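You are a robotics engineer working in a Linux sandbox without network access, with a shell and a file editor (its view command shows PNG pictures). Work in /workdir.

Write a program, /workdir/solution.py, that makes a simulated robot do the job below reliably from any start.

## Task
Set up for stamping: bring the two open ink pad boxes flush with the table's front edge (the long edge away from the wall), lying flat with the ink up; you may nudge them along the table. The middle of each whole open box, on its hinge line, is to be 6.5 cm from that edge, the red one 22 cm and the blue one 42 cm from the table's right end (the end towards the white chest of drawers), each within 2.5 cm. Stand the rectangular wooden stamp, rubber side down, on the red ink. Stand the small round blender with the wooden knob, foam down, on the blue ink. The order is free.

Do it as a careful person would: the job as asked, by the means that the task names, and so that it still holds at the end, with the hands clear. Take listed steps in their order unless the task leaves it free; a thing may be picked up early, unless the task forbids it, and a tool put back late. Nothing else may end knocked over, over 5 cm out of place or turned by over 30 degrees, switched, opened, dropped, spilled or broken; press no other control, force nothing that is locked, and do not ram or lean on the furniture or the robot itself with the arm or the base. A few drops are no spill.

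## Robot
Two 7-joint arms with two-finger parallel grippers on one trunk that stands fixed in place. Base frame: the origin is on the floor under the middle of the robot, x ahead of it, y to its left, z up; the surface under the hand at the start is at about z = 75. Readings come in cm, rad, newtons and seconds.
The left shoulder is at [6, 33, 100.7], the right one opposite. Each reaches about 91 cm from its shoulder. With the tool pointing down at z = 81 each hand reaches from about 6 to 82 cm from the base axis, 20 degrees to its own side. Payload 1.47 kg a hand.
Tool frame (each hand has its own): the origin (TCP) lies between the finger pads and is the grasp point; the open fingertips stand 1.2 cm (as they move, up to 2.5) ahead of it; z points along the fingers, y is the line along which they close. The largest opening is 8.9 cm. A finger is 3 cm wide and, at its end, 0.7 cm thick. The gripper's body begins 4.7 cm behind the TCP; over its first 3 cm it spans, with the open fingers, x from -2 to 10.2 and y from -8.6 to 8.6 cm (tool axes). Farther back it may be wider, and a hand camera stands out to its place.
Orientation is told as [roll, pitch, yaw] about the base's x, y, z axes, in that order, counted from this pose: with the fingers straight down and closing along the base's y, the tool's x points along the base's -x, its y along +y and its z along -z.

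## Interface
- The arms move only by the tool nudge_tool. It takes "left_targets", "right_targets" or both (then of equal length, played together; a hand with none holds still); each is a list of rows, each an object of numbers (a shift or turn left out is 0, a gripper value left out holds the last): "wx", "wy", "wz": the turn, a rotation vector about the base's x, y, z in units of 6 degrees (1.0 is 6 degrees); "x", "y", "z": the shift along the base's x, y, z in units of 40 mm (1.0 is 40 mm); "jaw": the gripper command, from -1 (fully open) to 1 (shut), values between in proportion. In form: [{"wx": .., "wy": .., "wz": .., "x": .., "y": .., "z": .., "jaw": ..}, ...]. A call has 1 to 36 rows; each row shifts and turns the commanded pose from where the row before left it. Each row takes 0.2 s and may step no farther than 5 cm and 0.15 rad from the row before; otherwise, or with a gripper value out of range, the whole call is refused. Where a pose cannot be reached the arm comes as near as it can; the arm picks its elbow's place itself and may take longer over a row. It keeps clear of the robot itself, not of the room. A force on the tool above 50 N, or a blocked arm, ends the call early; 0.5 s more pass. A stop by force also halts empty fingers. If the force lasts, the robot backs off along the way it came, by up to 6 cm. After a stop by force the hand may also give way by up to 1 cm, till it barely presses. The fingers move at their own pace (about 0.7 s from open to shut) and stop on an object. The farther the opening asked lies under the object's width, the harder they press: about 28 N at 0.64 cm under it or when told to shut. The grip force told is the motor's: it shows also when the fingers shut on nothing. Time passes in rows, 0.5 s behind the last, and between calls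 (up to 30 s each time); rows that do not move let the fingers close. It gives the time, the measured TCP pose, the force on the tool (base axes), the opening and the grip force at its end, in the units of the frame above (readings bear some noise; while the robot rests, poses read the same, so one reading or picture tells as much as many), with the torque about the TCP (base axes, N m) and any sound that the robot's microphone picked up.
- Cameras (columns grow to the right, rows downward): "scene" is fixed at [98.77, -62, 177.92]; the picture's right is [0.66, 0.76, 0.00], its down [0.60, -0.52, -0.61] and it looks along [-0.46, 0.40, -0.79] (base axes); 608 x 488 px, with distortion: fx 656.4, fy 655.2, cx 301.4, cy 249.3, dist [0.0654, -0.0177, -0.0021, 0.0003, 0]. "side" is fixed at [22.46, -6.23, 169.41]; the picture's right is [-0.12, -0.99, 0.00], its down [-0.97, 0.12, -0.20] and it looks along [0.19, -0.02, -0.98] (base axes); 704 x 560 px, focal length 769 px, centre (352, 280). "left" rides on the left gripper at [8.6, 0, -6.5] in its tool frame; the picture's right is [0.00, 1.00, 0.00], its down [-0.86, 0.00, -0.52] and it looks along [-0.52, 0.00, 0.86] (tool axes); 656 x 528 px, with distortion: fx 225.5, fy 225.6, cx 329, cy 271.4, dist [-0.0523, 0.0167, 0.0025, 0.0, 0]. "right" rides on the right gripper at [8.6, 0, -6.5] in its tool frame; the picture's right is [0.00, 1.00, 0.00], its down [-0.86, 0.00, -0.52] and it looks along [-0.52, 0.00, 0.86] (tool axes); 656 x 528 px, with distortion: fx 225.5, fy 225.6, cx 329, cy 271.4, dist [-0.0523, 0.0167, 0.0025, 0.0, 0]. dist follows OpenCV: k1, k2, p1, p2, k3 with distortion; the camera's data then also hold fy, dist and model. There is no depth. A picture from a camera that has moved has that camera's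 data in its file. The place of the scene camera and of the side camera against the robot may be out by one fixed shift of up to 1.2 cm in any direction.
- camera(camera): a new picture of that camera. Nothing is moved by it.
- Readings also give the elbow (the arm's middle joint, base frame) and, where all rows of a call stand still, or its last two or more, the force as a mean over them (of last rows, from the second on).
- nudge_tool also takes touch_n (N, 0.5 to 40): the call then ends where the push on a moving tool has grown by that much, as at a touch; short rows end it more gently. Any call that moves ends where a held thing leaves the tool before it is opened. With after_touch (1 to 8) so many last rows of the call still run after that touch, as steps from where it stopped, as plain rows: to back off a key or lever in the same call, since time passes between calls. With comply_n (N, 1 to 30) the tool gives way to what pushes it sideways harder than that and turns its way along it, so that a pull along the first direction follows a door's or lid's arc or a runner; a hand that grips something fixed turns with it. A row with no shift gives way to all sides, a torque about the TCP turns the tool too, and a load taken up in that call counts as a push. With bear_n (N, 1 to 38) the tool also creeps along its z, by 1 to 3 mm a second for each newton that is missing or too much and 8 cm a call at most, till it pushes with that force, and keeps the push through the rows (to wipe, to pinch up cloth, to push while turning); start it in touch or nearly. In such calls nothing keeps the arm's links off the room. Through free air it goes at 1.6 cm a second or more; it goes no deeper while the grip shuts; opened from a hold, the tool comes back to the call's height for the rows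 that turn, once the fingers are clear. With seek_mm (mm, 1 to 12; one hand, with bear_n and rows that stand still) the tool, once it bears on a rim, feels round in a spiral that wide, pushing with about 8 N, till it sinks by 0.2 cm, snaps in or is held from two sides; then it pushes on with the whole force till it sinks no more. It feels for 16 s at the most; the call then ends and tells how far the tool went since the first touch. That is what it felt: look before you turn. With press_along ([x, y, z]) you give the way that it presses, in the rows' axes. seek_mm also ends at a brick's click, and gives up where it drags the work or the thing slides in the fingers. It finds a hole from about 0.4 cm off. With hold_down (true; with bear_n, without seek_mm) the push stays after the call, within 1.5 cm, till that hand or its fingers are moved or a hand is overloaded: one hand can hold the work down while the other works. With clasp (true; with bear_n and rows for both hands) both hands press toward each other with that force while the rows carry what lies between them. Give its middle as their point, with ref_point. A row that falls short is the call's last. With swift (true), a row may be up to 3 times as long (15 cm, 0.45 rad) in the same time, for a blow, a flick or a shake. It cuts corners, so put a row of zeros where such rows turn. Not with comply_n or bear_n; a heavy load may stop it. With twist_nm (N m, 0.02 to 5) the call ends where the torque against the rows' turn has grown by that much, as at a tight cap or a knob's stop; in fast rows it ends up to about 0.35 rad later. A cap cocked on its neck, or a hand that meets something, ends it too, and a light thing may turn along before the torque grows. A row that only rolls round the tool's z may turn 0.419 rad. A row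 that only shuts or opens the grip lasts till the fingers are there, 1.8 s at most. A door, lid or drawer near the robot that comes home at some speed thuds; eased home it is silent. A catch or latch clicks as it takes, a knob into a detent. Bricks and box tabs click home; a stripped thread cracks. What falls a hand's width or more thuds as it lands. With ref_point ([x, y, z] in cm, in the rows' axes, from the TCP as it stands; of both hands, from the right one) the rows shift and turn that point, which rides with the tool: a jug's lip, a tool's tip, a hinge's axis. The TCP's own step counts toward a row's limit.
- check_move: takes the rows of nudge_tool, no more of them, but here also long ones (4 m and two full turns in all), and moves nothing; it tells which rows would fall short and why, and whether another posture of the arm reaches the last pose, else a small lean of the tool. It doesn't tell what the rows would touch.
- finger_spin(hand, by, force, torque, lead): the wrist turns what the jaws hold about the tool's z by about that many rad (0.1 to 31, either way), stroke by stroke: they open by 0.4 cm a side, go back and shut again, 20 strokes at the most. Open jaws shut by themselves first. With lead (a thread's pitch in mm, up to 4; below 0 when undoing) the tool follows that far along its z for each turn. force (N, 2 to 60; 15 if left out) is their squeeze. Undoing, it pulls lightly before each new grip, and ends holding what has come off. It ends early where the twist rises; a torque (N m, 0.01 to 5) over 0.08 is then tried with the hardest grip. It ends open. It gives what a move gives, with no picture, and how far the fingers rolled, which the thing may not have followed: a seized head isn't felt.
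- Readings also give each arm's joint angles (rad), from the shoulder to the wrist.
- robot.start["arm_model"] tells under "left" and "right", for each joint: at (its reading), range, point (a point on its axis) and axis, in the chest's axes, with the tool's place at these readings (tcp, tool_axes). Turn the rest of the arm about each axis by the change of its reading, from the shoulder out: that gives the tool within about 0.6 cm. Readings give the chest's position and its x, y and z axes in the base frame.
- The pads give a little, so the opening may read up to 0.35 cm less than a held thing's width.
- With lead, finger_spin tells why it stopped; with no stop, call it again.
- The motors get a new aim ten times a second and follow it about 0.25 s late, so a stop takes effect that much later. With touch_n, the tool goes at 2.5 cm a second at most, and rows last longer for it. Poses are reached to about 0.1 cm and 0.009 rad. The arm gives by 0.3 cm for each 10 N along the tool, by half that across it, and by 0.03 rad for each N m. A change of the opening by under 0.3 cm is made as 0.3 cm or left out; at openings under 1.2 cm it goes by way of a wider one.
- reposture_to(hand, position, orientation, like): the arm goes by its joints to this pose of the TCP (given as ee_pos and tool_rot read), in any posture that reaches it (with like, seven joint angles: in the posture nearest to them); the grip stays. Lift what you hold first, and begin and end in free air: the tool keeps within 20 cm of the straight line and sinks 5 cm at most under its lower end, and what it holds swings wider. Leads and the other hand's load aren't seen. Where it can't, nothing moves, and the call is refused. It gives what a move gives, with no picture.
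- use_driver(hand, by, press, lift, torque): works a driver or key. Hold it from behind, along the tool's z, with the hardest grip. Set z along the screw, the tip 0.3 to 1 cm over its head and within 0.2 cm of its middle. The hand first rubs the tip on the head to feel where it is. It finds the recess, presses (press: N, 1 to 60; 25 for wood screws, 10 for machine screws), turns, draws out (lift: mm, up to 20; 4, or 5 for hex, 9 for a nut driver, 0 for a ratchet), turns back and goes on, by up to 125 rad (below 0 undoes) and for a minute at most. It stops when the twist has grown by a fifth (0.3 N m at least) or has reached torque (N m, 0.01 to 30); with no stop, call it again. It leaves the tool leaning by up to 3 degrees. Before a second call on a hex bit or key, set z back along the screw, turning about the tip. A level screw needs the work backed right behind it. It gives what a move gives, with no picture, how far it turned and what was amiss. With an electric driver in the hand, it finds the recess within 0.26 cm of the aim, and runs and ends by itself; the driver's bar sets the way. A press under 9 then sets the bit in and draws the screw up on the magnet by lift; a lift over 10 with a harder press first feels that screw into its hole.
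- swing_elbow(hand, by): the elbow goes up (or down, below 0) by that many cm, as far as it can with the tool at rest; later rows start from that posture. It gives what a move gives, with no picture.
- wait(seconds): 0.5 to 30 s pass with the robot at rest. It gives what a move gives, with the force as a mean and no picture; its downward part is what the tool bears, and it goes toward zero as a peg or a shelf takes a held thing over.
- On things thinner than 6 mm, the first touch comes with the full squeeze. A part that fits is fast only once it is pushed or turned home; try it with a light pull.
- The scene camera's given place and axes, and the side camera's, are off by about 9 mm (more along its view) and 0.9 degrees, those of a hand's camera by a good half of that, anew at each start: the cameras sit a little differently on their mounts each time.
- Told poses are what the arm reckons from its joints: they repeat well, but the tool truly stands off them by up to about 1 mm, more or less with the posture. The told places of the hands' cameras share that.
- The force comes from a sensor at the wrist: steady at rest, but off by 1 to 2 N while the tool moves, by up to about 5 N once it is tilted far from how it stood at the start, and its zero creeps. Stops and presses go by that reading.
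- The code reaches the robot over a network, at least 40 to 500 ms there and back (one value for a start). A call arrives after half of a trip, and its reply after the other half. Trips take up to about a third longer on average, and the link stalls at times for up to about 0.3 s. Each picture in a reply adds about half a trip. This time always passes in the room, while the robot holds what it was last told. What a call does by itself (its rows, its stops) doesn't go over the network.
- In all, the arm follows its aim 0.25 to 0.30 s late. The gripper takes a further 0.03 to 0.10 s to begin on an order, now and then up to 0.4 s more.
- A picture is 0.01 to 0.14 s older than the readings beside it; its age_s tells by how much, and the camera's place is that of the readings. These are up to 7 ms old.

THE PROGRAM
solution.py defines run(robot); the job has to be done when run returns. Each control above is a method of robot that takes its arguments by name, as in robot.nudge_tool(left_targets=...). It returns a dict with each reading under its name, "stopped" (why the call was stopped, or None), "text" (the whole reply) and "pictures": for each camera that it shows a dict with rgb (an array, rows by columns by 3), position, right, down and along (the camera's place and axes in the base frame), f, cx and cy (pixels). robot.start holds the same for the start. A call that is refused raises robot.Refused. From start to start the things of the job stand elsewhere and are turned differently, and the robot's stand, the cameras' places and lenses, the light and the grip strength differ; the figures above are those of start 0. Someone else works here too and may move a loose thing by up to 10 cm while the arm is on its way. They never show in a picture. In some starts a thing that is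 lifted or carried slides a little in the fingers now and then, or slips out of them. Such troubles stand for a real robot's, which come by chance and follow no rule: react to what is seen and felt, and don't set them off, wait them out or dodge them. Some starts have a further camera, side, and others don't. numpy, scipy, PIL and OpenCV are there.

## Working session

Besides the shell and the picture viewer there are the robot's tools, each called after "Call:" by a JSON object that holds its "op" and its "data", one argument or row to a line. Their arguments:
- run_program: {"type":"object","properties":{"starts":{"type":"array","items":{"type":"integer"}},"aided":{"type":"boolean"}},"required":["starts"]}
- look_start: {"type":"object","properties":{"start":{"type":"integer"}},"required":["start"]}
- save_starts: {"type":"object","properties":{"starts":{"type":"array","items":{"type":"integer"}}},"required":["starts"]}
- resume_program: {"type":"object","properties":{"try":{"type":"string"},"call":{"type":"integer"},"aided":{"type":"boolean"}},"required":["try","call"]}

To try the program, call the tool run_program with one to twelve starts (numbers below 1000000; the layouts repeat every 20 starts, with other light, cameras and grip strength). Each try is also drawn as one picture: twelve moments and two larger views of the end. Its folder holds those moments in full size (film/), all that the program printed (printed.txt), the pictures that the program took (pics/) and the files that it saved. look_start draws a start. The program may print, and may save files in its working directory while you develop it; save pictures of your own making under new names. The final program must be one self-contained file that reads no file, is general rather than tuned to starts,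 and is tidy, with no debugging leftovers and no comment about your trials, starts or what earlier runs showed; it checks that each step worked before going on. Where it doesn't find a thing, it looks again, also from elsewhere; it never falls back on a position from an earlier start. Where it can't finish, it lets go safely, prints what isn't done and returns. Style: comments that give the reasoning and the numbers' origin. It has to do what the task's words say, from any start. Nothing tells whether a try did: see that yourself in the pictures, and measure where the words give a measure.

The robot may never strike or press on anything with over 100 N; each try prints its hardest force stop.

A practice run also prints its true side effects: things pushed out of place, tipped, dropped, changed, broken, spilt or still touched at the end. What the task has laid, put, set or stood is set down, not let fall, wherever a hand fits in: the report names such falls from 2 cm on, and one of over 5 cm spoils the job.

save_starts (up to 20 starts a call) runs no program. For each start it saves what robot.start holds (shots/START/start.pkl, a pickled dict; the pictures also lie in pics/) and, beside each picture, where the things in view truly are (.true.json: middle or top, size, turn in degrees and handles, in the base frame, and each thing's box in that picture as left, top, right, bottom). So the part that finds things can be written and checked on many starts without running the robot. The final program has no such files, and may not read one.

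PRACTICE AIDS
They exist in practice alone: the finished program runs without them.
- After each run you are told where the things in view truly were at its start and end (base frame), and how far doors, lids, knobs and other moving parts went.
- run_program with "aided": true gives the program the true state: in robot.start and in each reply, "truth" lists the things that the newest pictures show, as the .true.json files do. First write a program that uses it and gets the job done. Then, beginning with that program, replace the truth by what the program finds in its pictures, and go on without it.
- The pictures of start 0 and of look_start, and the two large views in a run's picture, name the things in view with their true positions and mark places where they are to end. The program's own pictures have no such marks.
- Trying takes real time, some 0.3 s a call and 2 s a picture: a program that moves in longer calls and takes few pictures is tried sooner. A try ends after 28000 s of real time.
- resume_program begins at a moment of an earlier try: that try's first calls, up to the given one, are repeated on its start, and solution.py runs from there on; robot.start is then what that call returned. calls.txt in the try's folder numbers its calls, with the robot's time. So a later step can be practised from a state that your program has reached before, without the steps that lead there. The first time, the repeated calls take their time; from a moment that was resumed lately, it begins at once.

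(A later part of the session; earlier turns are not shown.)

```bash
cd /workdir && cat src/a_head.py src/c_scene.py
```

```text
"""Set up for stamping: two open ink boxes to the table's front edge, a tool on each ink.

The hand cameras are first calibrated on the two ink rectangles; the same pictures give the
table's corner. From then on the program repeats "look, do the next thing that is missing,
look again", so a thing that someone has moved, or that has slipped, is found and done anew.

A box is too wide to be gripped whole, but its ink tray fits between the fingers, with one
finger standing in the lid. Held like that it is slid along the table.

Units: cm, rad, N. Places are in the base frame unless a comment says otherwise.
"""
from collections import Counter
from contextlib import suppress
from dataclasses import dataclass, replace

import cv2
import numpy as np
from scipy.optimize import least_squares
from scipy.spatial.transform import Rotation

# ---- The job ----
INK_OF = {"stamp": "red", "blender": "blue"}
FROM_RIGHT_END = {"red": 22.0, "blue": 42.0}
BOXES, TOOLS = tuple(FROM_RIGHT_END), tuple(INK_OF)
THINGS = BOXES + TOOLS
WORDING = {"red": "the red box", "blue": "the blue box", "stamp": "the stamp", "blender": "the blender"}
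HAND_FOR = {"red": "right", "stamp": "right", "blue": "left", "blender": "left"}
# The hinge is to be 6.5 from the edge; the box's front is exactly flush at 7.2. Aim between.
FROM_FRONT_EDGE = 6.85
# The task allows 2.5 cm, and pictures are good to about 0.5. An empty box is cheap to
# correct, so it is held closer (cm, rad) than one with its tool on it.
EMPTY_BOX_WITHIN = (0.9, 0.06)
LOADED_BOX_WITHIN = (1.6, 0.12)

# ---- The things (measured sizes) ----
TABLE_Z = 75.0                       # from the robot's description; set-downs go by touch
BOX_SIZE = np.array([14.4, 11.0])    # open box: across the hinge, along the hinge
RIM_Z = TABLE_Z + 1.6
INK_Z = TABLE_Z + 1.4
LID_Z = TABLE_Z + 0.3                # floor of the open lid
INK_SIZE = np.array([6.15, 9.9])     # the coloured face, out to its rounded edge
INK_FLAT = np.array([5.8, 9.6])      # the flat part of it
INK_TO_HINGE = 3.6
TRAY_WIDTH = 7.4                     # the tray and the lid's wall next to it, +-0.2
INK_TO_TRAY = 0.2                    # middle of that width, from the ink's middle
STAMP_SIZE = np.array([5.8, 3.2, 2.4])
BLENDER_HEIGHT = 6.1
KNOB_WIDTH = 2.35
KNOB_AT = 5.0                        # height of the knob's widest part
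UPRIGHT = 0.15                       # a tool that leans less than this stands

# ---- The robot (from its description) ----
SIDE = {"left": 1, "right": -1}
TOOL_DOWN = np.diag([-1.0, 1.0, -1.0])
FULL_OPENING = 8.9
BODY_BEHIND = 4.7                    # from the TCP to the gripper's body
SQUEEZE = 0.8                        # asked this far under a width, the grip is at full force
WRIST_RANGE = (0.45, 5.0)            # yaw toward the arm's own side, clear of its joint limits

# ---- Heights of the work ----
TRAVEL_Z = 90.0                      # the fingertips pass 5 cm over the tallest thing
LOOK_Z = 94.0                        # the hand camera shows some 25 cm all round
# A carried tool's underside. A blender that falls a few cm can topple and roll off the
# table, so it is kept low, and only at a box rises, far enough to allow for sliding.
CARRY_Z = TABLE_Z + 1.0
OVER_RIM_Z = RIM_Z + 1.5


# ======================================================================================
# Geometry
# ======================================================================================

def heading(angle):
    return np.array([np.cos(angle), np.sin(angle)])


def turn2(angle):
    return np.column_stack([heading(angle), heading(angle + np.pi / 2)])


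def turn3(yaw, pitch=0.0, roll=0.0):
    return Rotation.from_euler("xyz", [roll, pitch, yaw]).as_matrix()


def wrap(angle, period=2 * np.pi):
    return (angle + period / 2) % period - period / 2


def grid(xs, ys, z):
    x, y = np.meshgrid(xs, ys, indexing="ij")
    return np.stack([x, y, np.full(x.shape, z)], axis=-1)


def tip_reach(opening):
    """How far the fingertips stand ahead of the TCP. They swing on 5.5 cm links, which
    gives the described 1.2 cm when open and 2.5 cm when nearly shut."""
    return np.sqrt(5.5 ** 2 - (opening / 2 - 0.9) ** 2) - 3.0


@dataclass
class Rect:
    """A footprint on the table. `middle` may hold many places, to try them all at once."""
    middle: np.ndarray
    yaw: float
    size: np.ndarray

    def gap(self, other):
        """Free space between two footprints along the best separating axis; < 0: overlap."""
        mine, theirs = turn2(self.yaw), turn2(other.yaw)
        axes = np.hstack([mine, theirs])
        reach = (np.abs(axes.T @ mine) @ self.size + np.abs(axes.T @ theirs) @ other.size) / 2
        return np.max(np.abs((other.middle - self.middle) @ axes) - reach, axis=-1)

    def outside(self, points):
        """How far points lie outside the nearest side; < 0: inside."""
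        local = (points - self.middle) @ turn2(self.yaw)
        return np.max(np.abs(local) - np.asarray(self.size) / 2, axis=-1)


@dataclass
class Pose:
    """A box: the middle of its ink, x toward the lid. A tool: the middle of its working
    face, z toward its top, x along the stamp's length."""
    place: np.ndarray
    axes: np.ndarray

    @property
    def xy(self):
        return self.place[:2]

    @property
    def yaw(self):
        return float(np.arctan2(self.axes[1, 0], self.axes[0, 0]))

    @property
    def lean(self):
        return float(np.arccos(np.clip(self.axes[2, 2], -1, 1)))

    def at(self, points):
        return self.place + np.asarray(points, float) @ self.axes.T

    def times(self, inner):
        return Pose(self.at(inner.place), self.axes @ inner.axes)

    def inverse(self):
        return Pose(-self.place @ self.axes, self.axes.T)


def flat_pose(xy, z, yaw):
    return Pose(np.array([xy[0], xy[1], z], float), turn3(yaw))


def climb(score, start, steps, halvings=5):
    """Pattern search. The picture scores have no usable gradient, but one broad peak."""
    best, steps = np.array(start, float), np.array(steps, float)
    top = score(best)
    for _ in range(halvings):
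        for _ in range(10):
            before = top
            for step in np.vstack([np.diag(steps), -np.diag(steps)]):
                value = score(best + step)
                if value > top:
                    top, best = value, best + step
            if top == before:
                break
        steps /= 2
    return best, top



# ======================================================================================
# Footprints and grasps
# ======================================================================================

def footprint(name, pose):
    """A thing's rectangle seen from above, and the height of its top."""
    if name in BOXES:
        return Rect(pose.at((INK_TO_HINGE, 0, 0))[:2], pose.yaw, BOX_SIZE), RIM_Z
    points = pose.at(SHAPES[name].points)
    middle, size, degrees = cv2.minAreaRect(points[:, :2].astype(np.float32))
    return Rect(np.array(middle), np.radians(degrees), np.array(size)), points[:, 2].max()


def solid_parts(name, pose):
    """Like footprint, but a box is its tray and its lid's three walls: a finger fits between."""
    if name not in BOXES:
        return [footprint(name, pose)]
    parts = (((0.2, 0), (7.6, 11)), ((10.5, 0), (0.6, 11)),
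             ((7.2, 5.2), (7.2, 0.6)), ((7.2, -5.2), (7.2, 0.6)))
    return [(Rect(pose.at((*middle, 0))[:2], pose.yaw, size), RIM_Z) for middle, size in parts]


def hand_footprints(xy, z, yaw, opening, level):
    """The parts of a downward hand that reach below a level. The fingers are 3 cm wide and
    thicken from 0.7 cm at the tip toward the body, which spans 12.2 x 17.2 cm."""
    behind, tip = level - z, tip_reach(opening)
    if behind < -tip:
        return []
    thick = np.interp(behind, (-tip, 2.5, BODY_BEHIND), (0.7, 4.0, 8.6 - opening / 2))
    aside = heading(yaw + np.pi / 2) * (opening + thick) / 2
    parts = [Rect(xy + side * aside, yaw, (3.0, thick)) for side in (-1, 1)]
    if behind > BODY_BEHIND:
        parts.append(Rect(xy - 4.1 * heading(yaw), yaw, (12.2, 17.2)))
    return parts


@dataclass
class Grasp:
    place: np.ndarray       # of the TCP
    yaw: float              # the fingers close across this direction; the camera is behind it
    width: float            # between the fingers when they hold
    opening: float          # on the way in and out
    drawback: float = 0.0   # 0 for the grasp that suits the thing best
    righting: float = 0.0   # the hand's pitch that stands a fallen tool up


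def wrist_yaws(hand, yaw, period):
    """All yaws, whole periods apart from this one, that the wrist can take."""
    yaws = wrap(yaw, period) + period * np.arange(-20, 21)
    return yaws[(SIDE[hand] * yaws >= WRIST_RANGE[0]) & (SIDE[hand] * yaws <= WRIST_RANGE[1])]


def pinches(tool, xy, tips_z, yaws, width):
    """Grasps of a tool. They are deep, so that it can slide a little and still be held;
    close beside a box the fingers open less, or stay above the rim."""
    deep, wide = tips_z + tip_reach(width), min(width + 2.6, FULL_OPENING)
    ways = [(0.0, deep, wide), (0.5, deep, width + 1.3)]
    if tool == "stamp":    # the round knob would be squeezed out of so shallow a grip
        ways.append((1.5, max(deep, RIM_Z + 0.35 + tip_reach(wide)), wide))
    return [Grasp(np.append(xy, z), yaw, width, opening, drawback)
            for drawback, z, opening in ways for yaw in yaws]


def fallen_grasps(tool, pose):
    """Grasps of a tool that lies or leans. The fingers close along the line about which it
    fell. The hand can pitch far only with its camera going up, so a grasp can right the
    tool if the camera is on the side of its top; any other can only move and turn it."""
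    hand, top = HAND_FOR[tool], pose.axes[:, 2]
    if tool == "stamp":
        # Its more level axis; 1 cm toward the print keeps the fingers off the table later.
        level = int(abs(pose.axes[2, 1]) < abs(pose.axes[2, 0]) - 0.1)
        yaw = np.arctan2(pose.axes[1, level], pose.axes[0, level]) + np.pi / 2
        middle, width = pose.at(SHAPES[tool].middle), STAMP_SIZE[level]
        depth, shift, most, others = 0.6, 1.0, 1.2, []
    else:
        yaw = np.arctan2(top[1], top[0])
        middle, width = pose.at((0, 0, KNOB_AT)), KNOB_WIDTH
        depth, shift, most = 0.8, 0.0, 1.45
        whole = pose.at(SHAPES[tool].middle)    # lengthwise, if a wall is beside the knob
        length = np.ptp(pose.at(SHAPES[tool].points)[:, :2] @ heading(yaw))
        others = [replace(grasp, drawback=grasp.drawback + 2.5) for grasp in pinches(
            tool, whole[:2], whole[2] - 0.9, wrist_yaws(hand, yaw + np.pi / 2, np.pi), length)]
    grasps = []
    for grasp in pinches(tool, middle[:2], middle[2] - depth, wrist_yaws(hand, yaw, np.pi), width):
        to_camera = np.append(-heading(grasp.yaw), 0)
        lean = wrap(np.arctan2(top @ to_camera, top[2]) - 0.5) + 0.5    # upside down: positive
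        # Let go within 0.3 rad of upright, the blender comes to stand. The stamp does so
        # from 0.6 rad, and from upside down it is worth a first quarter turn.
        if lean > 0.6 and (tool == "stamp" or lean < most + 0.3):
            grasp = replace(grasp, place=grasp.place + shift * to_camera, righting=min(lean, most))
        elif abs(lean) > 0.6:
            grasp.drawback += 2
        grasps.append(grasp)
    return grasps + others


def grasp_options(name, pose):
    hand = HAND_FOR[name]
    if name in BOXES:
        # The back fingertip stays above the lid's floor, but well below its wall's edge.
        place = np.append(pose.at((INK_TO_TRAY, 0, 0))[:2], LID_Z + 0.8 + tip_reach(FULL_OPENING))
        return [Grasp(place, yaw, TRAY_WIDTH, FULL_OPENING)
                for yaw in wrist_yaws(hand, pose.yaw + np.pi / 2, np.pi)]
    if pose.lean > UPRIGHT:
        return fallen_grasps(name, pose)
    if name == "stamp":
        return pinches(name, pose.xy, pose.place[2] + 0.5, wrist_yaws(hand, pose.yaw, np.pi), STAMP_SIZE[1])
    # The fingertips end just above the blender's disc.
    return pinches(name, pose.xy, pose.place[2] + 2.3, wrist_yaws(hand, 0, np.pi / 4), KNOB_WIDTH)


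# ======================================================================================
# What lies where, and where there is room
# ======================================================================================

class Scene:
    """The table, and each thing's pose as it was last seen."""

    def __init__(self):
        self.table = None
        self.poses = {}
        self.doubted = set(THINGS)    # not seen yet, or not seen where they should have been
        self.upset = set()            # tools that may have fallen, which one picture can't tell
        self.last_view = None

    # ---- Seeing ----

    def bare_points(self):
        """Points at table level that mostly show the bare top: the strip along the front
        edge, or, while that isn't known, the boxes' surroundings."""
        boxes = [footprint(colour, self.poses[colour])[0] for colour in BOXES]
        if self.table:
            points = grid(np.arange(1, 26, 0.5), np.arange(1, 80, 0.5), TABLE_Z).reshape(-1, 3)
            points[:, :2] = self.table.to_base(points[:, :2])
        else:
            around = grid(np.arange(-14, 5, 0.5), np.arange(-14, 14, 0.5), TABLE_Z).reshape(-1, 3)
            points = np.vstack([around + (*box.middle, 0) for box in boxes])
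        return points[np.min([box.outside(points[:, :2]) for box in boxes], axis=0) > 1.3][None]

    def support(self, xy_on_ink, xy_on_table):
        """The level that a tool stands on, from where it would be at the two heights."""
        for colour in BOXES:
            box = self.poses[colour]
            if Rect(box.xy, box.yaw, INK_SIZE + 1).outside(xy_on_ink) < 0:
                return INK_Z
            if footprint(colour, box)[0].outside(xy_on_table) < 0:
                return LID_Z
        return TABLE_Z

    def is_fallen(self, tool):
        return tool in self.poses and self.poses[tool].lean > UPRIGHT

    def is_other_tool(self, tool, xy):
        """Whether a patch of wood is explained by the other tool."""
        return any(np.linalg.norm(self.poses[other].at(SHAPES[other].middle)[:2] - xy)
                   < (6 if other in self.upset else 3)
                   for other in TOOLS if other != tool and other in self.poses)

    def find_tool(self, view, tool):
        if self.is_fallen(tool):
            sight = follow_tool(view, self.table, tool, self.poses[tool])
        else:
            sight = (find_stamp if tool == "stamp" else find_blender)(view, self.table, self.support)
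        return sight[1] if sight and not self.is_other_tool(tool, sight[1].xy) else None

    def take_in(self, view, held=None):
        """Update the poses from a picture; returns the names of the things found in it."""
        balanced, found = view.balance(self.bare_points()), set()
        for name in THINGS:
            if name in BOXES:
                ink = find_ink(view, name)
                pose = ink and box_pose(view, ink.rect)
            elif balanced and name != held and name not in self.upset:
                pose = self.find_tool(view, name)
            else:
                continue
            if pose:
                self.poses[name] = pose
                self.doubted.discard(name)
                found.add(name)
            elif name in self.poses and not held:    # a held tool hides part of the picture
                if view.shows(self.poses[name].at((0, 0, 1)), 6 if name in BOXES else 3.5):
                    self.doubted.add(name)
        self.last_view = view
        return found

    def likely_places(self, tool):
        """Where in the last picture a tool may lie: the nearest to its last place first."""
        view = self.last_view
        spots = wood_spots(view, wood_evidence(view, self.table, SHAPES[tool].hue), TABLE_Z + 2)
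        last = self.poses[tool].xy if tool in self.poses else view.camera.xy
        return sorted((spot for spot in spots if not self.is_other_tool(tool, spot)),
                      key=lambda spot: np.linalg.norm(spot - last))

    # ---- Judging ----

    def box_goal(self, colour):
        xy = self.table.to_base((FROM_FRONT_EDGE - INK_TO_HINGE, FROM_RIGHT_END[colour]))
        return flat_pose(xy, INK_Z, self.table.yaw)

    def box_is_within(self, colour, distance, angle):
        box, goal, hinge = self.poses[colour], self.box_goal(colour), (INK_TO_HINGE, 0, 0)
        return (np.linalg.norm(box.at(hinge) - goal.at(hinge)) < distance
                and abs(wrap(box.yaw - goal.yaw)) < angle)

    def is_done(self, name):
        if name in self.doubted:
            return False
        if name in TOOLS:    # upright, near the middle, with its whole sole on the ink
            tool, box = self.poses[name], self.poses[INK_OF[name]]
            sole = tool.at(SHAPES[name].sole)[:, :2]
            return (tool.lean < UPRIGHT and np.linalg.norm(tool.xy - box.xy) < 1.3
                    and Rect(box.xy, box.yaw, INK_SIZE).outside(sole).max() < 0)
        loaded = any(self.is_done(tool) for tool in TOOLS if INK_OF[tool] == name)
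        return self.box_is_within(name, *(LOADED_BOX_WITHIN if loaded else EMPTY_BOX_WITHIN))

    # ---- Planning ----

    def obstacles(self, names):
        return [part for name in names if name in self.poses
                for part in solid_parts(name, self.poses[name])]

    def room(self, name, grasp):
        """The least gap between the open hand at this grasp and any other thing."""
        return min((part.gap(rect) for rect, top in self.obstacles(set(THINGS) - {name})
                    for part in hand_footprints(grasp.place[:2], grasp.place[2], grasp.yaw,
                                                grasp.opening, top + 0.3)), default=np.inf)

    def way(self, name, grasp, xy, yaw, around, over=()):
        """A way with one bend on which the hand brings the thing that it holds to xy, itself
        turning to yaw. It goes round the things in `around`, and little over those in `over`.
        Returns rows of (x, y, yaw, gap to the latter) for the hand, or None if it is blocked."""
        load, _ = footprint(name, self.poses[name])
        here, z, turn = grasp.place[:2], grasp.place[2], yaw - grasp.yaw
        there = xy - turn2(turn) @ (self.poses[name].xy - here)
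        ends = self.table.to_local(np.array([here, there]))
        low, high = ends.min(axis=0), ends.max(axis=0)
        # Nothing goes nearer the edge than it has to, and a box no farther back than it is,
        # for the paper things behind it.
        bends = grid(np.linspace(low[0], high[0] + 8 * (name in TOOLS), 15),
                     np.linspace(max(low[1] - 14, 4), high[1] + 14, 31), 0)[..., :2]
        bends = self.table.to_base(np.vstack([ends.mean(axis=0), *bends]))
        places = np.vstack([np.linspace(here, bends, 21), np.linspace(bends, there, 21)[1:]])
        turns = np.linspace(0, turn, len(places))

        def gaps(names):
            least, obstacles = np.full(places.shape[:2], 99.0), self.obstacles(names)
            for row, place, turned_by in zip(least, places, turns):
                moved = Rect(place + turn2(turned_by) @ (load.middle - here), load.yaw + turned_by, load.size)
                for rect, top in obstacles:
                    hand = hand_footprints(place, z, grasp.yaw + turned_by, grasp.opening, top + 0.3)
                    row[:] = np.min([row] + [part.gap(rect) for part in [moved, *hand]], axis=0)
            return least

        beside, above = gaps(around), gaps(over)
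        # 0.6 cm covers two sightings' errors; what is nearer already must not get nearer.
        free = beside.min(axis=0) > np.clip(beside[0, 0] - 0.1, 0, 0.6)
        if not free.any():
            return None
        risk = 1 + np.clip(2.5 - beside, 0, 3) + np.clip(1.5 - above, 0, 2)
        costs = (np.linalg.norm(np.diff(places, axis=0), axis=2) * risk[1:]).sum(axis=0)
        best = np.argmin(np.where(free, costs.round(2), np.inf))
        return np.column_stack([places[:, best], grasp.yaw + turns, above[:, best]])

    def box_way(self, colour, grasp, leave_out=()):
        """Rows of (x, y, z, yaw) that slide a box to its place, or None."""
        goal = self.box_goal(colour)
        yaw = grasp.yaw + wrap(goal.yaw - self.poses[colour].yaw)
        if not WRIST_RANGE[0] <= SIDE[HAND_FOR[colour]] * yaw <= WRIST_RANGE[1]:
            return None
        way = self.way(colour, grasp, goal.xy, yaw, set(THINGS) - {colour, *leave_out})
        return None if way is None else np.insert(way[:, :3], 2, grasp.place[2], axis=1)

    def grasps(self, name, leave_out=()):
        """The grasps worth trying, best first; for a box, those from which it can be slid."""
        def cost(grasp):    # a quarter turn to its own side is the arm's easiest posture
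            return (grasp.drawback + 5 * max(0.6 - self.room(name, grasp), 0)
                    + 0.1 * abs(abs(grasp.yaw) - np.pi / 2))
        return sorted((grasp for grasp in grasp_options(name, self.poses[name])
                       if name in TOOLS or self.box_way(name, grasp, leave_out) is not None), key=cost)

    def free_spot(self, tool):
        """The nearest bare place that no box has to pass. It is 9 cm from the front edge, so
        that a hand pitched to right a tool has its wrist beyond the table."""
        points = grid((9.0,), np.arange(5.0, 72.0), TABLE_Z)[0]
        spots = points[:, :2] = self.table.to_base(points[:, :2])
        taken = [rect for rect, _ in self.obstacles(set(TOOLS) - {tool})]
        for colour in BOXES:
            now, goal = (footprint(colour, pose)[0] for pose in (self.poses[colour], self.box_goal(colour)))
            taken += [replace(now, middle=middle) for middle in np.linspace(now.middle, goal.middle, 5)]
        # 8 cm leave room for the tool and for the fingers beside it.
        crowded = np.maximum(8 - np.min([rect.outside(spots) for rect in taken], axis=0), 0)
        around = grid((-3, 0, 3), (-3, 0, 3), 0.0).reshape(-1, 3)
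        bare, seen = bare_map([self.last_view], points[:, None] + around)
        distance = np.linalg.norm(spots - self.poses[tool].xy, axis=1)
        return spots[np.argmin(distance + 30 * crowded + 10 * (seen - bare).mean(axis=1))]
```

```bash
cd /workdir && cat src/d_job.py src/e_dev.py build.sh
```

```text
# ======================================================================================
# Arms
# ======================================================================================

class Setback(Exception):
    """A step did not work. The hand lets go, and the job is looked at anew."""


class Arm:
    """One arm. A path is a list of points (x, y, z, yaw, pitch, roll), of which the last two
    may be left out. A pitch lifts the camera's side. The yaw counts on past half a turn
    toward the arm's own side, since that is the way in which the wrist has room."""
    SETTLE = [{"x": 0.0}] * 2    # still rows, as the arm follows its aim 0.3 s late

    def __init__(self, robot, hand):
        self.robot, self.hand, self.side = robot, hand, SIDE[hand]
        self.mount = np.zeros(6)
        self.home = np.array([40.0, 42.0 * self.side, 102.0])    # out of the other arm's way
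        self.read(robot.start)

    def read(self, reply):
        roll, pitch, yaw = reply[f"{self.hand}_tool_rot"]
        middle = self.side * np.mean(WRIST_RANGE)
        self.yaw, self.pitch, self.roll = middle + wrap(yaw - middle), pitch, roll
        self.place = np.array(reply[f"{self.hand}_ee_pos"], float)
        self.opening = reply[f"{self.hand}_gripper_width"]

    @property
    def pose(self):
        return Pose(self.place, turn3(self.yaw, self.pitch, self.roll) @ TOOL_DOWN)

    def at_height(self, z):
        return (*self.place[:2], z, self.yaw, self.pitch, self.roll)

    def view(self):
        picture = self.robot.camera(camera=self.hand)["pictures"][self.hand]
        return View(picture, self.mount, self.pose, self.opening)

    def play(self, rows, **options):
        reply = self.robot.nudge_tool(**{f"{self.hand}_targets": rows + self.SETTLE}, **options)
        self.read(reply)
        return reply["stopped"]

    def set_opening(self, width):
        self.play([{"jaw": float(np.clip(1 - 2 * width / FULL_OPENING, -1, 1))}])

    def move(self, path, step, touch=None):
        """Follow a path in rows of `step` cm at most; returns why it was stopped, or None."""
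        path = np.array([np.pad(point, (0, 6 - len(point)))
                         for point in (self.at_height(self.place[2]), *path)])
        legs = np.diff(path, axis=0)
        needs = np.maximum(np.linalg.norm(legs[:, :3], axis=1) / step,
                           np.abs(legs[:, 3:]).sum(axis=1) / 0.14)    # a row may turn 0.15 rad
        progress = np.cumsum([0, *(needs + 1e-6)])
        marks = np.linspace(0, progress[-1], int(progress[-1]) + 2)
        points = np.column_stack([np.interp(marks, progress, column) for column in path.T])
        turns = Rotation.from_euler("ZYX", points[:, 3:])
        # Rows are in units of 4 cm and 6 degrees.
        steps = np.hstack([np.diff(points[:, :3], axis=0) / 4,
                           np.degrees((turns[1:] * turns[:-1].inv()).as_rotvec()) / 6])
        rows = [dict(zip(("x", "y", "z", "wx", "wy", "wz"), row)) for row in steps.tolist()]
        most = 36 - len(self.SETTLE)
        for first in range(0, len(rows), most):
            stopped = self.play(rows[first:first + most], **({"touch_n": touch} if touch else {}))
            if stopped:
                return stopped
        return None

    def go(self, *path, step=4.0, touch=None):
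        """Follow a path, and make sure that the hand got to its end."""
        end = path[-1]
        for points in (path, [end]):
            stopped = self.move(points, step, touch)
            if stopped:
                raise Setback(f"the {self.hand} hand {stopped.split(';')[0]}")
            askew = Rotation.from_matrix(self.pose.axes @ (turn3(*end[3:]) @ TOOL_DOWN).T)
            if np.linalg.norm(end[:3] - self.place) < 0.3 and askew.magnitude() < 0.04:
                return
        raise Setback(f"the {self.hand} hand can't reach {np.round(end[:3])}")

    def rise(self):
        """Straight up, slowly while the fingers may be beside something."""
        for z, step in ((TRAVEL_Z - 5, 1.5), (TRAVEL_Z, 4.0)):
            if self.place[2] < z - 2.5:
                self.move([self.at_height(z)], step)

    def travel(self, xy, z, yaw):
        self.rise()
        self.go((*xy, z, yaw))

    def go_home(self):
        if np.linalg.norm(self.place - self.home) > 3:
            self.travel(self.home[:2], self.home[2], self.side * np.pi / 2)

    def take_posture(self):
        """Go home with the elbow up and the last joint placed for WRIST_RANGE."""
        try:
            self.read(self.robot.reposture_to(
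                hand=self.hand, position=self.home.tolist(), orientation=[0, 0, self.side * np.pi / 2],
                like=[-0.25, -0.35, 0.0, 2.25, 0.0, 1.25, -1.8]))
        except self.robot.Refused:
            self.go_home()

    def lower_to_touch(self, expected_z, lowest_z):
        """Lower a held tool, at 0.4 cm a second, until it stands. 2.5 N is just above the
        sensor's error in motion, so a touch that comes early is felt for a second time."""
        holding, touched_at = self.opening, np.inf
        while self.move([self.at_height(lowest_z)], 0.08, touch=2.5):
            if self.opening < holding - 0.5:
                raise Setback("the tool slipped out while it was lowered")
            if self.place[2] < expected_z + 0.3 or self.place[2] > touched_at - 0.2:
                return
            touched_at = self.place[2]


# ======================================================================================
# The job
# ======================================================================================

@dataclass
class Load:
    """A tool in a hand."""
    tool: str
    arm: Arm
    grasp: Grasp
    in_hand: Pose

    @property
    def pose(self):
        return self.arm.pose.times(self.in_hand)

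    @property
    def is_held(self):
        """Empty fingers close on to the opening that was asked."""
        return self.arm.opening > self.grasp.width - SQUEEZE + 0.25

    def hang(self, pitch):
        """How far the tool reaches below the TCP at this pitch of the hand."""
        hand = Pose(np.zeros(3), turn3(0, pitch) @ TOOL_DOWN)
        return -hand.times(self.in_hand).at(SHAPES[self.tool].points)[:, 2].min()


class Job:
    TRIES = 12    # steps spent on one thing before it is given up

    def __init__(self, robot):
        self.robot = robot
        self.arms = {hand: Arm(robot, hand) for hand in SIDE}
        self.scene = Scene()
        self.load = None
        self.tries = Counter()
        self.misses = Counter()    # grasps in a row that failed on a thing that lay still

    def arm(self, hand):
        """This arm, once the other is out of its way."""
        for other in self.arms.values():
            if other.hand != hand:
                other.go_home()
        return self.arms[hand]

    def look(self, arm):
        return self.scene.take_in(arm.view(), self.load and self.load.tool)

    def aim_camera(self, hand, xy, turn=np.pi, z=LOOK_Z, past=4.0):
        """The camera sits 8.6 cm to the side of the fingers. With these `past` the place,
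        it shows between the two."""
        arm = self.arm(hand)
        yaw = arm.side * turn
        arm.travel(xy + past * heading(yaw), z, yaw)
        return arm

    # ---- Survey ----

    def rough_views(self):
        """The start's pictures; after them, as long as they are asked for, new ones."""
        yield from map(View, self.robot.start["pictures"].values())
        for x in (50, 65):
            for hand in SIDE:
                for y in (8, 30):
                    yield self.aim_camera(hand, np.array([x, y * SIDE[hand]]), z=102).view()

    def find_inks(self):
        poses = self.scene.poses
        for view in self.rough_views():
            for colour in BOXES:
                ink = colour not in poses and find_ink(view, colour)
                if ink:
                    poses[colour] = flat_pose(ink.rect.middle, INK_Z, ink.rect.yaw)
            if len(poses) == len(BOXES):
                return
        raise Setback("an ink box is nowhere to be seen")

    def calibrate_cameras(self, lift):
        """Each hand looks at its ink from three sides, and from places far enough apart to
        tell a turned camera from a turned scene. Returns those pictures."""
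        poses, views, sightings, marks = self.scene.poses, [], [], {}
        for own in BOXES:
            arm = self.arm(HAND_FOR[own])
            for outward, z, turn in ((8, 98, 0.5), (13, 96, 1.0), (-5, 94, 1.0), (0, 89, 1.5)):
                arm.travel(poses[own].xy + (0, outward * arm.side), z + lift, arm.side * turn * np.pi)
                view = arm.view()
                views.append((arm, view))
                for colour in BOXES:
                    ink = find_ink(view, colour)
                    if not ink:
                        continue
                    # Uncalibrated sightings differ by up to 2 cm; more, and it was moved.
                    if colour not in marks or np.linalg.norm(ink.rect.middle - poses[colour].xy) > 2.5:
                        marks[colour] = len(sightings)
                    sightings.append((arm.hand, view, marks[colour], ink))
                    poses[colour] = flat_pose(ink.rect.middle, INK_Z, ink.rect.yaw)
        if any(len({view for by, view, _, _ in sightings if by == hand}) < 3 for hand in SIDE):
            raise Setback("too few pictures show an ink")
        mounts, misfit = calibrate(sightings)
        if misfit > 0.12:    # a sound fit leaves about 0.05 cm
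            raise Setback("the pictures disagree about the inks")
        for arm, view in views:
            arm.mount = mounts[arm.hand]
            view.set_mount(arm.mount)
        return [view for _, view in views]

    def survey(self):
        scene = self.scene
        for arm in self.arms.values():
            arm.take_posture()
        self.find_inks()
        for lift in (0, 3, 6):
            try:
                views = self.calibrate_cameras(lift)
            except Setback as setback:
                print(f"Looking again: {setback}.")
                continue
            views = [view for view in views if view.balance(scene.bare_points())]
            scene.table = find_table(views, [scene.poses[colour].xy for colour in BOXES])
            if scene.table:
                for view in views:
                    scene.take_in(view)
                return
        raise Setback("the table's corner could not be measured")

    # ---- Finding a thing again ----

    def examine(self, tool, hand, xy):
        """Look at a place from three sides; True if the tool is there, in whatever way."""
        scene = self.scene
        views = [self.aim_camera(hand, xy, turn * np.pi, z=88, past=-2).view() for turn in (0.5, 1, 1.5)]
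        views = [view for view in views if view.balance(scene.bare_points())]
        if len(views) < 2:
            return False
        match, pose = fit_tool(views, scene.table, tool, np.append(xy, TABLE_Z + 2))
        if match < 0.86:    # the right tool gives about 0.95, the other up to 0.8
            return False
        if pose.lean < UPRIGHT:
            pose = flat_pose(pose.xy, scene.support(pose.xy, pose.xy), pose.yaw)
        scene.poses[tool] = pose
        scene.doubted.discard(tool)
        scene.upset.discard(tool)
        return True

    def search(self, name):
        """Look for a thing where it was, from three sides, then all along the table."""
        scene, examined = self.scene, []
        looks = [("right" if y < 32 else "left", scene.table.to_base((x, y)), np.pi)
                 for y in (8, 26, 44, 62) for x in (10, 24)]
        looks.sort(key=lambda look: look[0] != HAND_FOR[name])
        if name in scene.poses:
            looks[:0] = [(HAND_FOR[name], scene.poses[name].xy, turn * np.pi) for turn in (1, 0.5, 1.5)]
        for hand, xy, turn in looks:
            try:
                if name in self.look(self.aim_camera(hand, xy, turn)):
                    return
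                if name in BOXES:
                    continue
                # Upside down, the stamp shows too little wood to stand out.
                for place in scene.likely_places(name)[:2] + [xy] * (not examined):
                    if all(np.linalg.norm(place - old) > 3 for old in examined):
                        examined.append(place)
                        if self.examine(name, hand, place):
                            return
            except Setback as setback:
                print(f"Looking from elsewhere: {setback}.")
        self.tries[name] += self.TRIES // 2
        if name in TOOLS:
            scene.poses.pop(name, None)
        raise Setback(f"{WORDING[name]} is nowhere to be seen")

    # ---- Taking hold and letting go ----

    def confirm(self, arm, name, grasp, slack, needed=True):
        """Look again on the way in. Returns the grasp as the closer view gives it; more than
        `slack` cm of difference means that the thing was moved."""
        if name not in self.look(arm):
            if needed:
                raise Setback(f"{WORDING[name]} is not where it was")
            return grasp
        same = [option for option in grasp_options(name, self.scene.poses[name])
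                if abs(option.yaw - grasp.yaw) < 0.15 and abs(option.drawback - grasp.drawback) < 0.1
                and np.linalg.norm(option.place - grasp.place) < slack]
        if not same:
            self.misses[name] = 0
            raise Setback(f"{WORDING[name]} has moved")
        return same[0]

    def take(self, name):
        """Go down to a thing in stages, looking at each, and close the fingers on it."""
        scene, arm = self.scene, self.arm(HAND_FOR[name])
        grasps = scene.grasps(name)[:3]
        grasp = grasps[self.misses[name] // 2 % len(grasps)]    # after two misses, another way
        self.misses[name] += 1
        arm.travel(grasp.place[:2], TRAVEL_Z + 1, grasp.yaw)
        grasp = self.confirm(arm, name, grasp, 1.5)
        hover = footprint(name, scene.poses[name])[1] + 3.5    # fingertips 1 to 2 cm above it
        arm.go((*grasp.place[:2], hover, grasp.yaw), step=2.0)
        grasp = self.confirm(arm, name, grasp, 1.0)
        arm.set_opening(grasp.opening)
        arm.go((*grasp.place[:2], hover, grasp.yaw), (*grasp.place, grasp.yaw), step=0.3, touch=4)
        # So close, the fingers may hide it; their width then tells if it is there.
        self.confirm(arm, name, grasp, 1.0, needed=False)
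        arm.set_opening(grasp.width - SQUEEZE)
        if abs(arm.opening - grasp.width) > 0.45:    # the pads give by up to 0.35 cm
            raise Setback(f"the fingers closed to {arm.opening:.1f} cm on {WORDING[name]}")
        self.misses[name] = 0
        return arm, replace(grasp, place=arm.place, yaw=arm.yaw)

    def release(self, arm, opening):
        arm.set_opening(opening)
        self.load = None
        arm.rise()
        arm.set_opening(FULL_OPENING)

    def check(self, arm, name):
        """The step counts only when a picture has shown its result."""
        self.scene.doubted.add(name)
        self.look(arm)

    # ---- Boxes ----

    def slide_box(self, colour):
        scene = self.scene
        arm, grasp = self.take(colour)
        for _ in range(2):
            way = scene.box_way(colour, replace(grasp, place=arm.place, yaw=arm.yaw))
            if way is None:
                raise Setback(f"something has got into the way of {WORDING[colour]}")
            arm.go(*way, step=0.5, touch=10)    # sliding takes about 1 N
            # If it has shifted in the fingers, that is put right before they open.
            if colour not in self.look(arm) or scene.box_is_within(colour, 0.5, 0.04):
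                break
        self.release(arm, grasp.opening)
        self.check(arm, colour)

    # ---- Tools ----

    def pick_up(self, tool):
        arm, grasp = self.take(tool)
        in_hand = arm.pose.inverse().times(self.scene.poses[tool])
        self.load = Load(tool, arm, grasp, in_hand)

    def carry(self, xy, yaw):
        """Bring the held tool over a place, with the hand turned to yaw."""
        load, scene = self.load, self.scene
        arm, tool = load.arm, load.tool
        scene.poses[tool] = load.pose
        start = replace(load.grasp, place=arm.place, yaw=arm.yaw)
        way = scene.way(tool, start, xy, yaw, around=set(TOOLS) - {tool}, over=BOXES)
        if way is None:
            raise Setback(f"there is no way to carry {WORDING[tool]}")
        heights = np.interp(way[:, 3], (1.2, 4.2), (OVER_RIM_Z, CARRY_Z)) + load.hang(0)
        path = np.insert(way[:, :3], 2, heights, axis=1)
        for points in (path[:1], path[1:]):    # straight up first
            arm.go(*points, step=1.0)
            if not load.is_held:
                raise Setback(f"{WORDING[tool]} slipped out")
        scene.poses[tool] = load.pose

    def set_down(self, level):
        load, scene = self.load, self.scene
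        arm, hang = load.arm, load.hang(load.arm.pitch)
        arm.lower_to_touch(level + hang, TABLE_Z - 0.5 + hang)
        scene.poses[load.tool] = flat_pose(load.pose.xy, level, load.pose.yaw)
        if load.pose.lean > UPRIGHT or arm.pitch > UPRIGHT:
            scene.upset.add(load.tool)
        self.release(arm, load.grasp.opening)
        self.check(arm, load.tool)

    def stand_on_ink(self, tool):
        scene, colour = self.scene, INK_OF[tool]
        self.pick_up(tool)
        arm = self.load.arm
        for _ in range(2):
            # Square to the box, which lays the stamp's length along the ink's.
            box = scene.poses[colour]
            self.carry(box.xy, min(wrist_yaws(arm.hand, box.yaw + np.pi / 2, np.pi),
                                   key=lambda yaw: abs(yaw - arm.yaw)))
            self.look(arm)
            if not scene.box_is_within(colour, *LOADED_BOX_WITHIN):
                raise Setback(f"{WORDING[colour]} has left its place")
            if np.linalg.norm(scene.poses[colour].xy - box.xy) < 0.5:
                break
        self.set_down(INK_Z)

    def put_aside(self, tool):
        """Put a tool on a free spot; one that has fallen is righted there, if the grasp allows."""
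        if not self.load:
            self.pick_up(tool)
        load, table = self.load, self.scene.table
        arm, pitch = load.arm, load.grasp.righting
        yaw = arm.yaw
        if pitch:    # the fingers are to point away from the robot
            yaw = table.yaw + arm.side * np.pi
        elif load.pose.lean > UPRIGHT:    # its top away from the robot suits the next grasp
            yaw = max(wrist_yaws(arm.hand, 0, np.pi / 8), key=lambda option: heading(table.yaw)
                      @ turn2(option - arm.yaw) @ load.pose.axes[:2, 2])
        self.carry(self.scene.free_spot(tool), yaw)
        if pitch:
            arm.go(*[(*arm.place[:2], CARRY_Z + load.hang(angle), yaw, angle)
                     for angle in np.linspace(0, pitch, 12)], step=1.0)
        self.set_down(TABLE_Z)

    # ---- The whole ----

    def let_go(self):
        """After a setback: set a held tool down, open the fingers and lift the hands."""
        load = self.load
        if load:
            if load.is_held and load.arm.pitch < UPRIGHT:
                with suppress(Setback, self.robot.Refused):
                    self.put_aside(load.tool)
            if self.load and load.is_held:    # no way to a free spot: straight down, then
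                with suppress(Setback, self.robot.Refused):
                    self.set_down(TABLE_Z)
            if self.load:
                self.scene.poses[load.tool] = flat_pose(load.pose.xy, TABLE_Z, 0)
            self.load = None
            self.scene.doubted.add(load.tool)
            self.scene.upset.add(load.tool)
        for arm in self.arms.values():
            if arm.place[2] < TRAVEL_Z - 3:    # a little at first, not to push what is beside
                self.release(arm, arm.opening + 2)

    def next_step(self):
        """The next thing to do, as (method, name), or None. Boxes come first: the hand that
        slides one needs the room where its tool is to stand."""
        scene = self.scene
        names = [name for name in THINGS if self.tries[name] < self.TRIES]
        for name in reversed(names):
            if name in scene.doubted:
                return self.search, name
        tools = [name for name in names if name in TOOLS]
        boxes = [name for name in names if name in BOXES and not scene.is_done(name)]
        for tool in tools:
            if scene.is_fallen(tool):
                return self.put_aside, tool
        for colour in boxes:
            if scene.grasps(colour):
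                return self.slide_box, colour
        for in_the_way in [[tool] for tool in tools] + [tools]:
            if any(scene.grasps(colour, in_the_way) for colour in boxes):
                return self.put_aside, min(in_the_way, key=self.tries.__getitem__)
        for tool in tools:
            if scene.is_done(INK_OF[tool]) and not scene.is_done(tool):
                return self.stand_on_ink, tool
        return None

    def inspect(self):
        """See every thing once more, since a later step may have disturbed an earlier one."""
        self.scene.doubted.update(THINGS)
        for colour in reversed(BOXES):
            self.look(self.aim_camera(HAND_FOR[colour], self.scene.poses[colour].xy))

    def work(self):
        self.survey()
        inspected = False
        for _ in range(80):
            method, name = self.next_step() or (None, None)
            if not method and inspected:
                return
            try:
                if not method:
                    inspected = True
                    self.inspect()
                    continue
                if method != self.search:
                    inspected = False
                    self.tries[name] += 1
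                method(name)
            except (Setback, self.robot.Refused) as setback:
                print(f"Trying again: {setback}.")
                self.let_go()
                self.scene.doubted.update({name} & set(THINGS))
                self.scene.upset.update({name} & set(TOOLS))

    def left_undone(self):
        return [f"{WORDING[name]} is not "
                + ("flush at its place" if name in BOXES else f"standing on the {INK_OF[name]} ink")
                for name in THINGS if not self.scene.is_done(name)]


def run(robot):
    job = Job(robot)
    try:
        job.work()
    except (Setback, robot.Refused) as setback:
        print(f"Giving up: {setback}.")
    try:
        job.let_go()
        for arm in job.arms.values():
            arm.go_home()
    except (Setback, robot.Refused) as setback:
        print(f"A hand stays where it is: {setback}.")
    undone = job.left_undone()
    print("Not done: " + "; ".join(undone) + "." if undone else "Done.")


# ---- dev harness ----
import builtins as _b
_F = None
def _log(*a):
    global _F
    if _F is None: _F = open('dbg.txt', 'w')
    _b.print(*a, file=_F, flush=True)
def print(*a):
    _log('>>', *a); _b.print(str(a[0]).replace('stopped in row','')[:100])
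np.set_printoptions(precision=2, suppress=True, linewidth=200)
_N = [0]; _V = []
def _wrap(cls, name, after):
    f = getattr(cls, name)
    def g(self, *a, **k):
        r = f(self, *a, **k); after(self, r, *a, **k); return r
    setattr(cls, name, g)
def _view(self, v):
    _N[0] += 1; v.n = _N[0]
    _V.append(dict(n=v.n, hand=self.hand, mount=self.mount, place=self.place, angles=(self.yaw,self.pitch,self.roll), w=self.opening))
    import pickle; pickle.dump(_V, open('views.pkl', 'wb'))
_wrap(Arm, 'view', _view)
_wrap(Scene, 'take_in', lambda s, r, v, held=None: _log(f'  view {v.n} z{v.tool.place[2]:.0f}', *[f'{n}{s.poses[n].place}/{np.degrees(s.poses[n].yaw):.0f}' + (f'/lean{np.degrees(s.poses[n].lean):.0f}' if s.poses[n].lean > .01 else '') for n in sorted(r)], 'doubt' if s.doubted else '', *s.doubted))
_wrap(Arm, 'play', lambda s, r, rows, **k: r and _log('  stop', s.hand, s.place, s.opening, r[:75]))
_wrap(Arm, 'set_opening', lambda s, r, w: abs(min(w, 8.9) - s.opening) > .2 and _log(f'  grip {w:.2f} -> {s.opening}', s.place, round(s.yaw,2)))
_wrap(Job, 'next_step', lambda s, r: _log('STEP', r and (r[0].__name__, r[1])))
_wrap(Job, 'examine', lambda s, r, t, h, xy: _log('  examine', t, xy, r, r and (s.scene.poses[t].at(SHAPES[t].middle), round(np.degrees(s.scene.poses[t].lean)))))
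_wrap(Job, 'survey', lambda s, r: _log('table', s.scene.table.corner, np.degrees(s.scene.table.yaw)))
_cal = calibrate
def calibrate(s):
    r = _cal(s); _log('cal', len(s), round(r[1], 3)); return r
#!/bin/bash
# build.sh [dev] [extra files]
cd /workdir
cat src/[a-d]_*.py > solution.py
if [ "$1" = dev ]; then shift; cat src/e_dev.py "$@" >> solution.py; fi
python3 -m pyflakes solution.py 2>/dev/null | head; python3 -c "import solution"; wc -l solution.py
```

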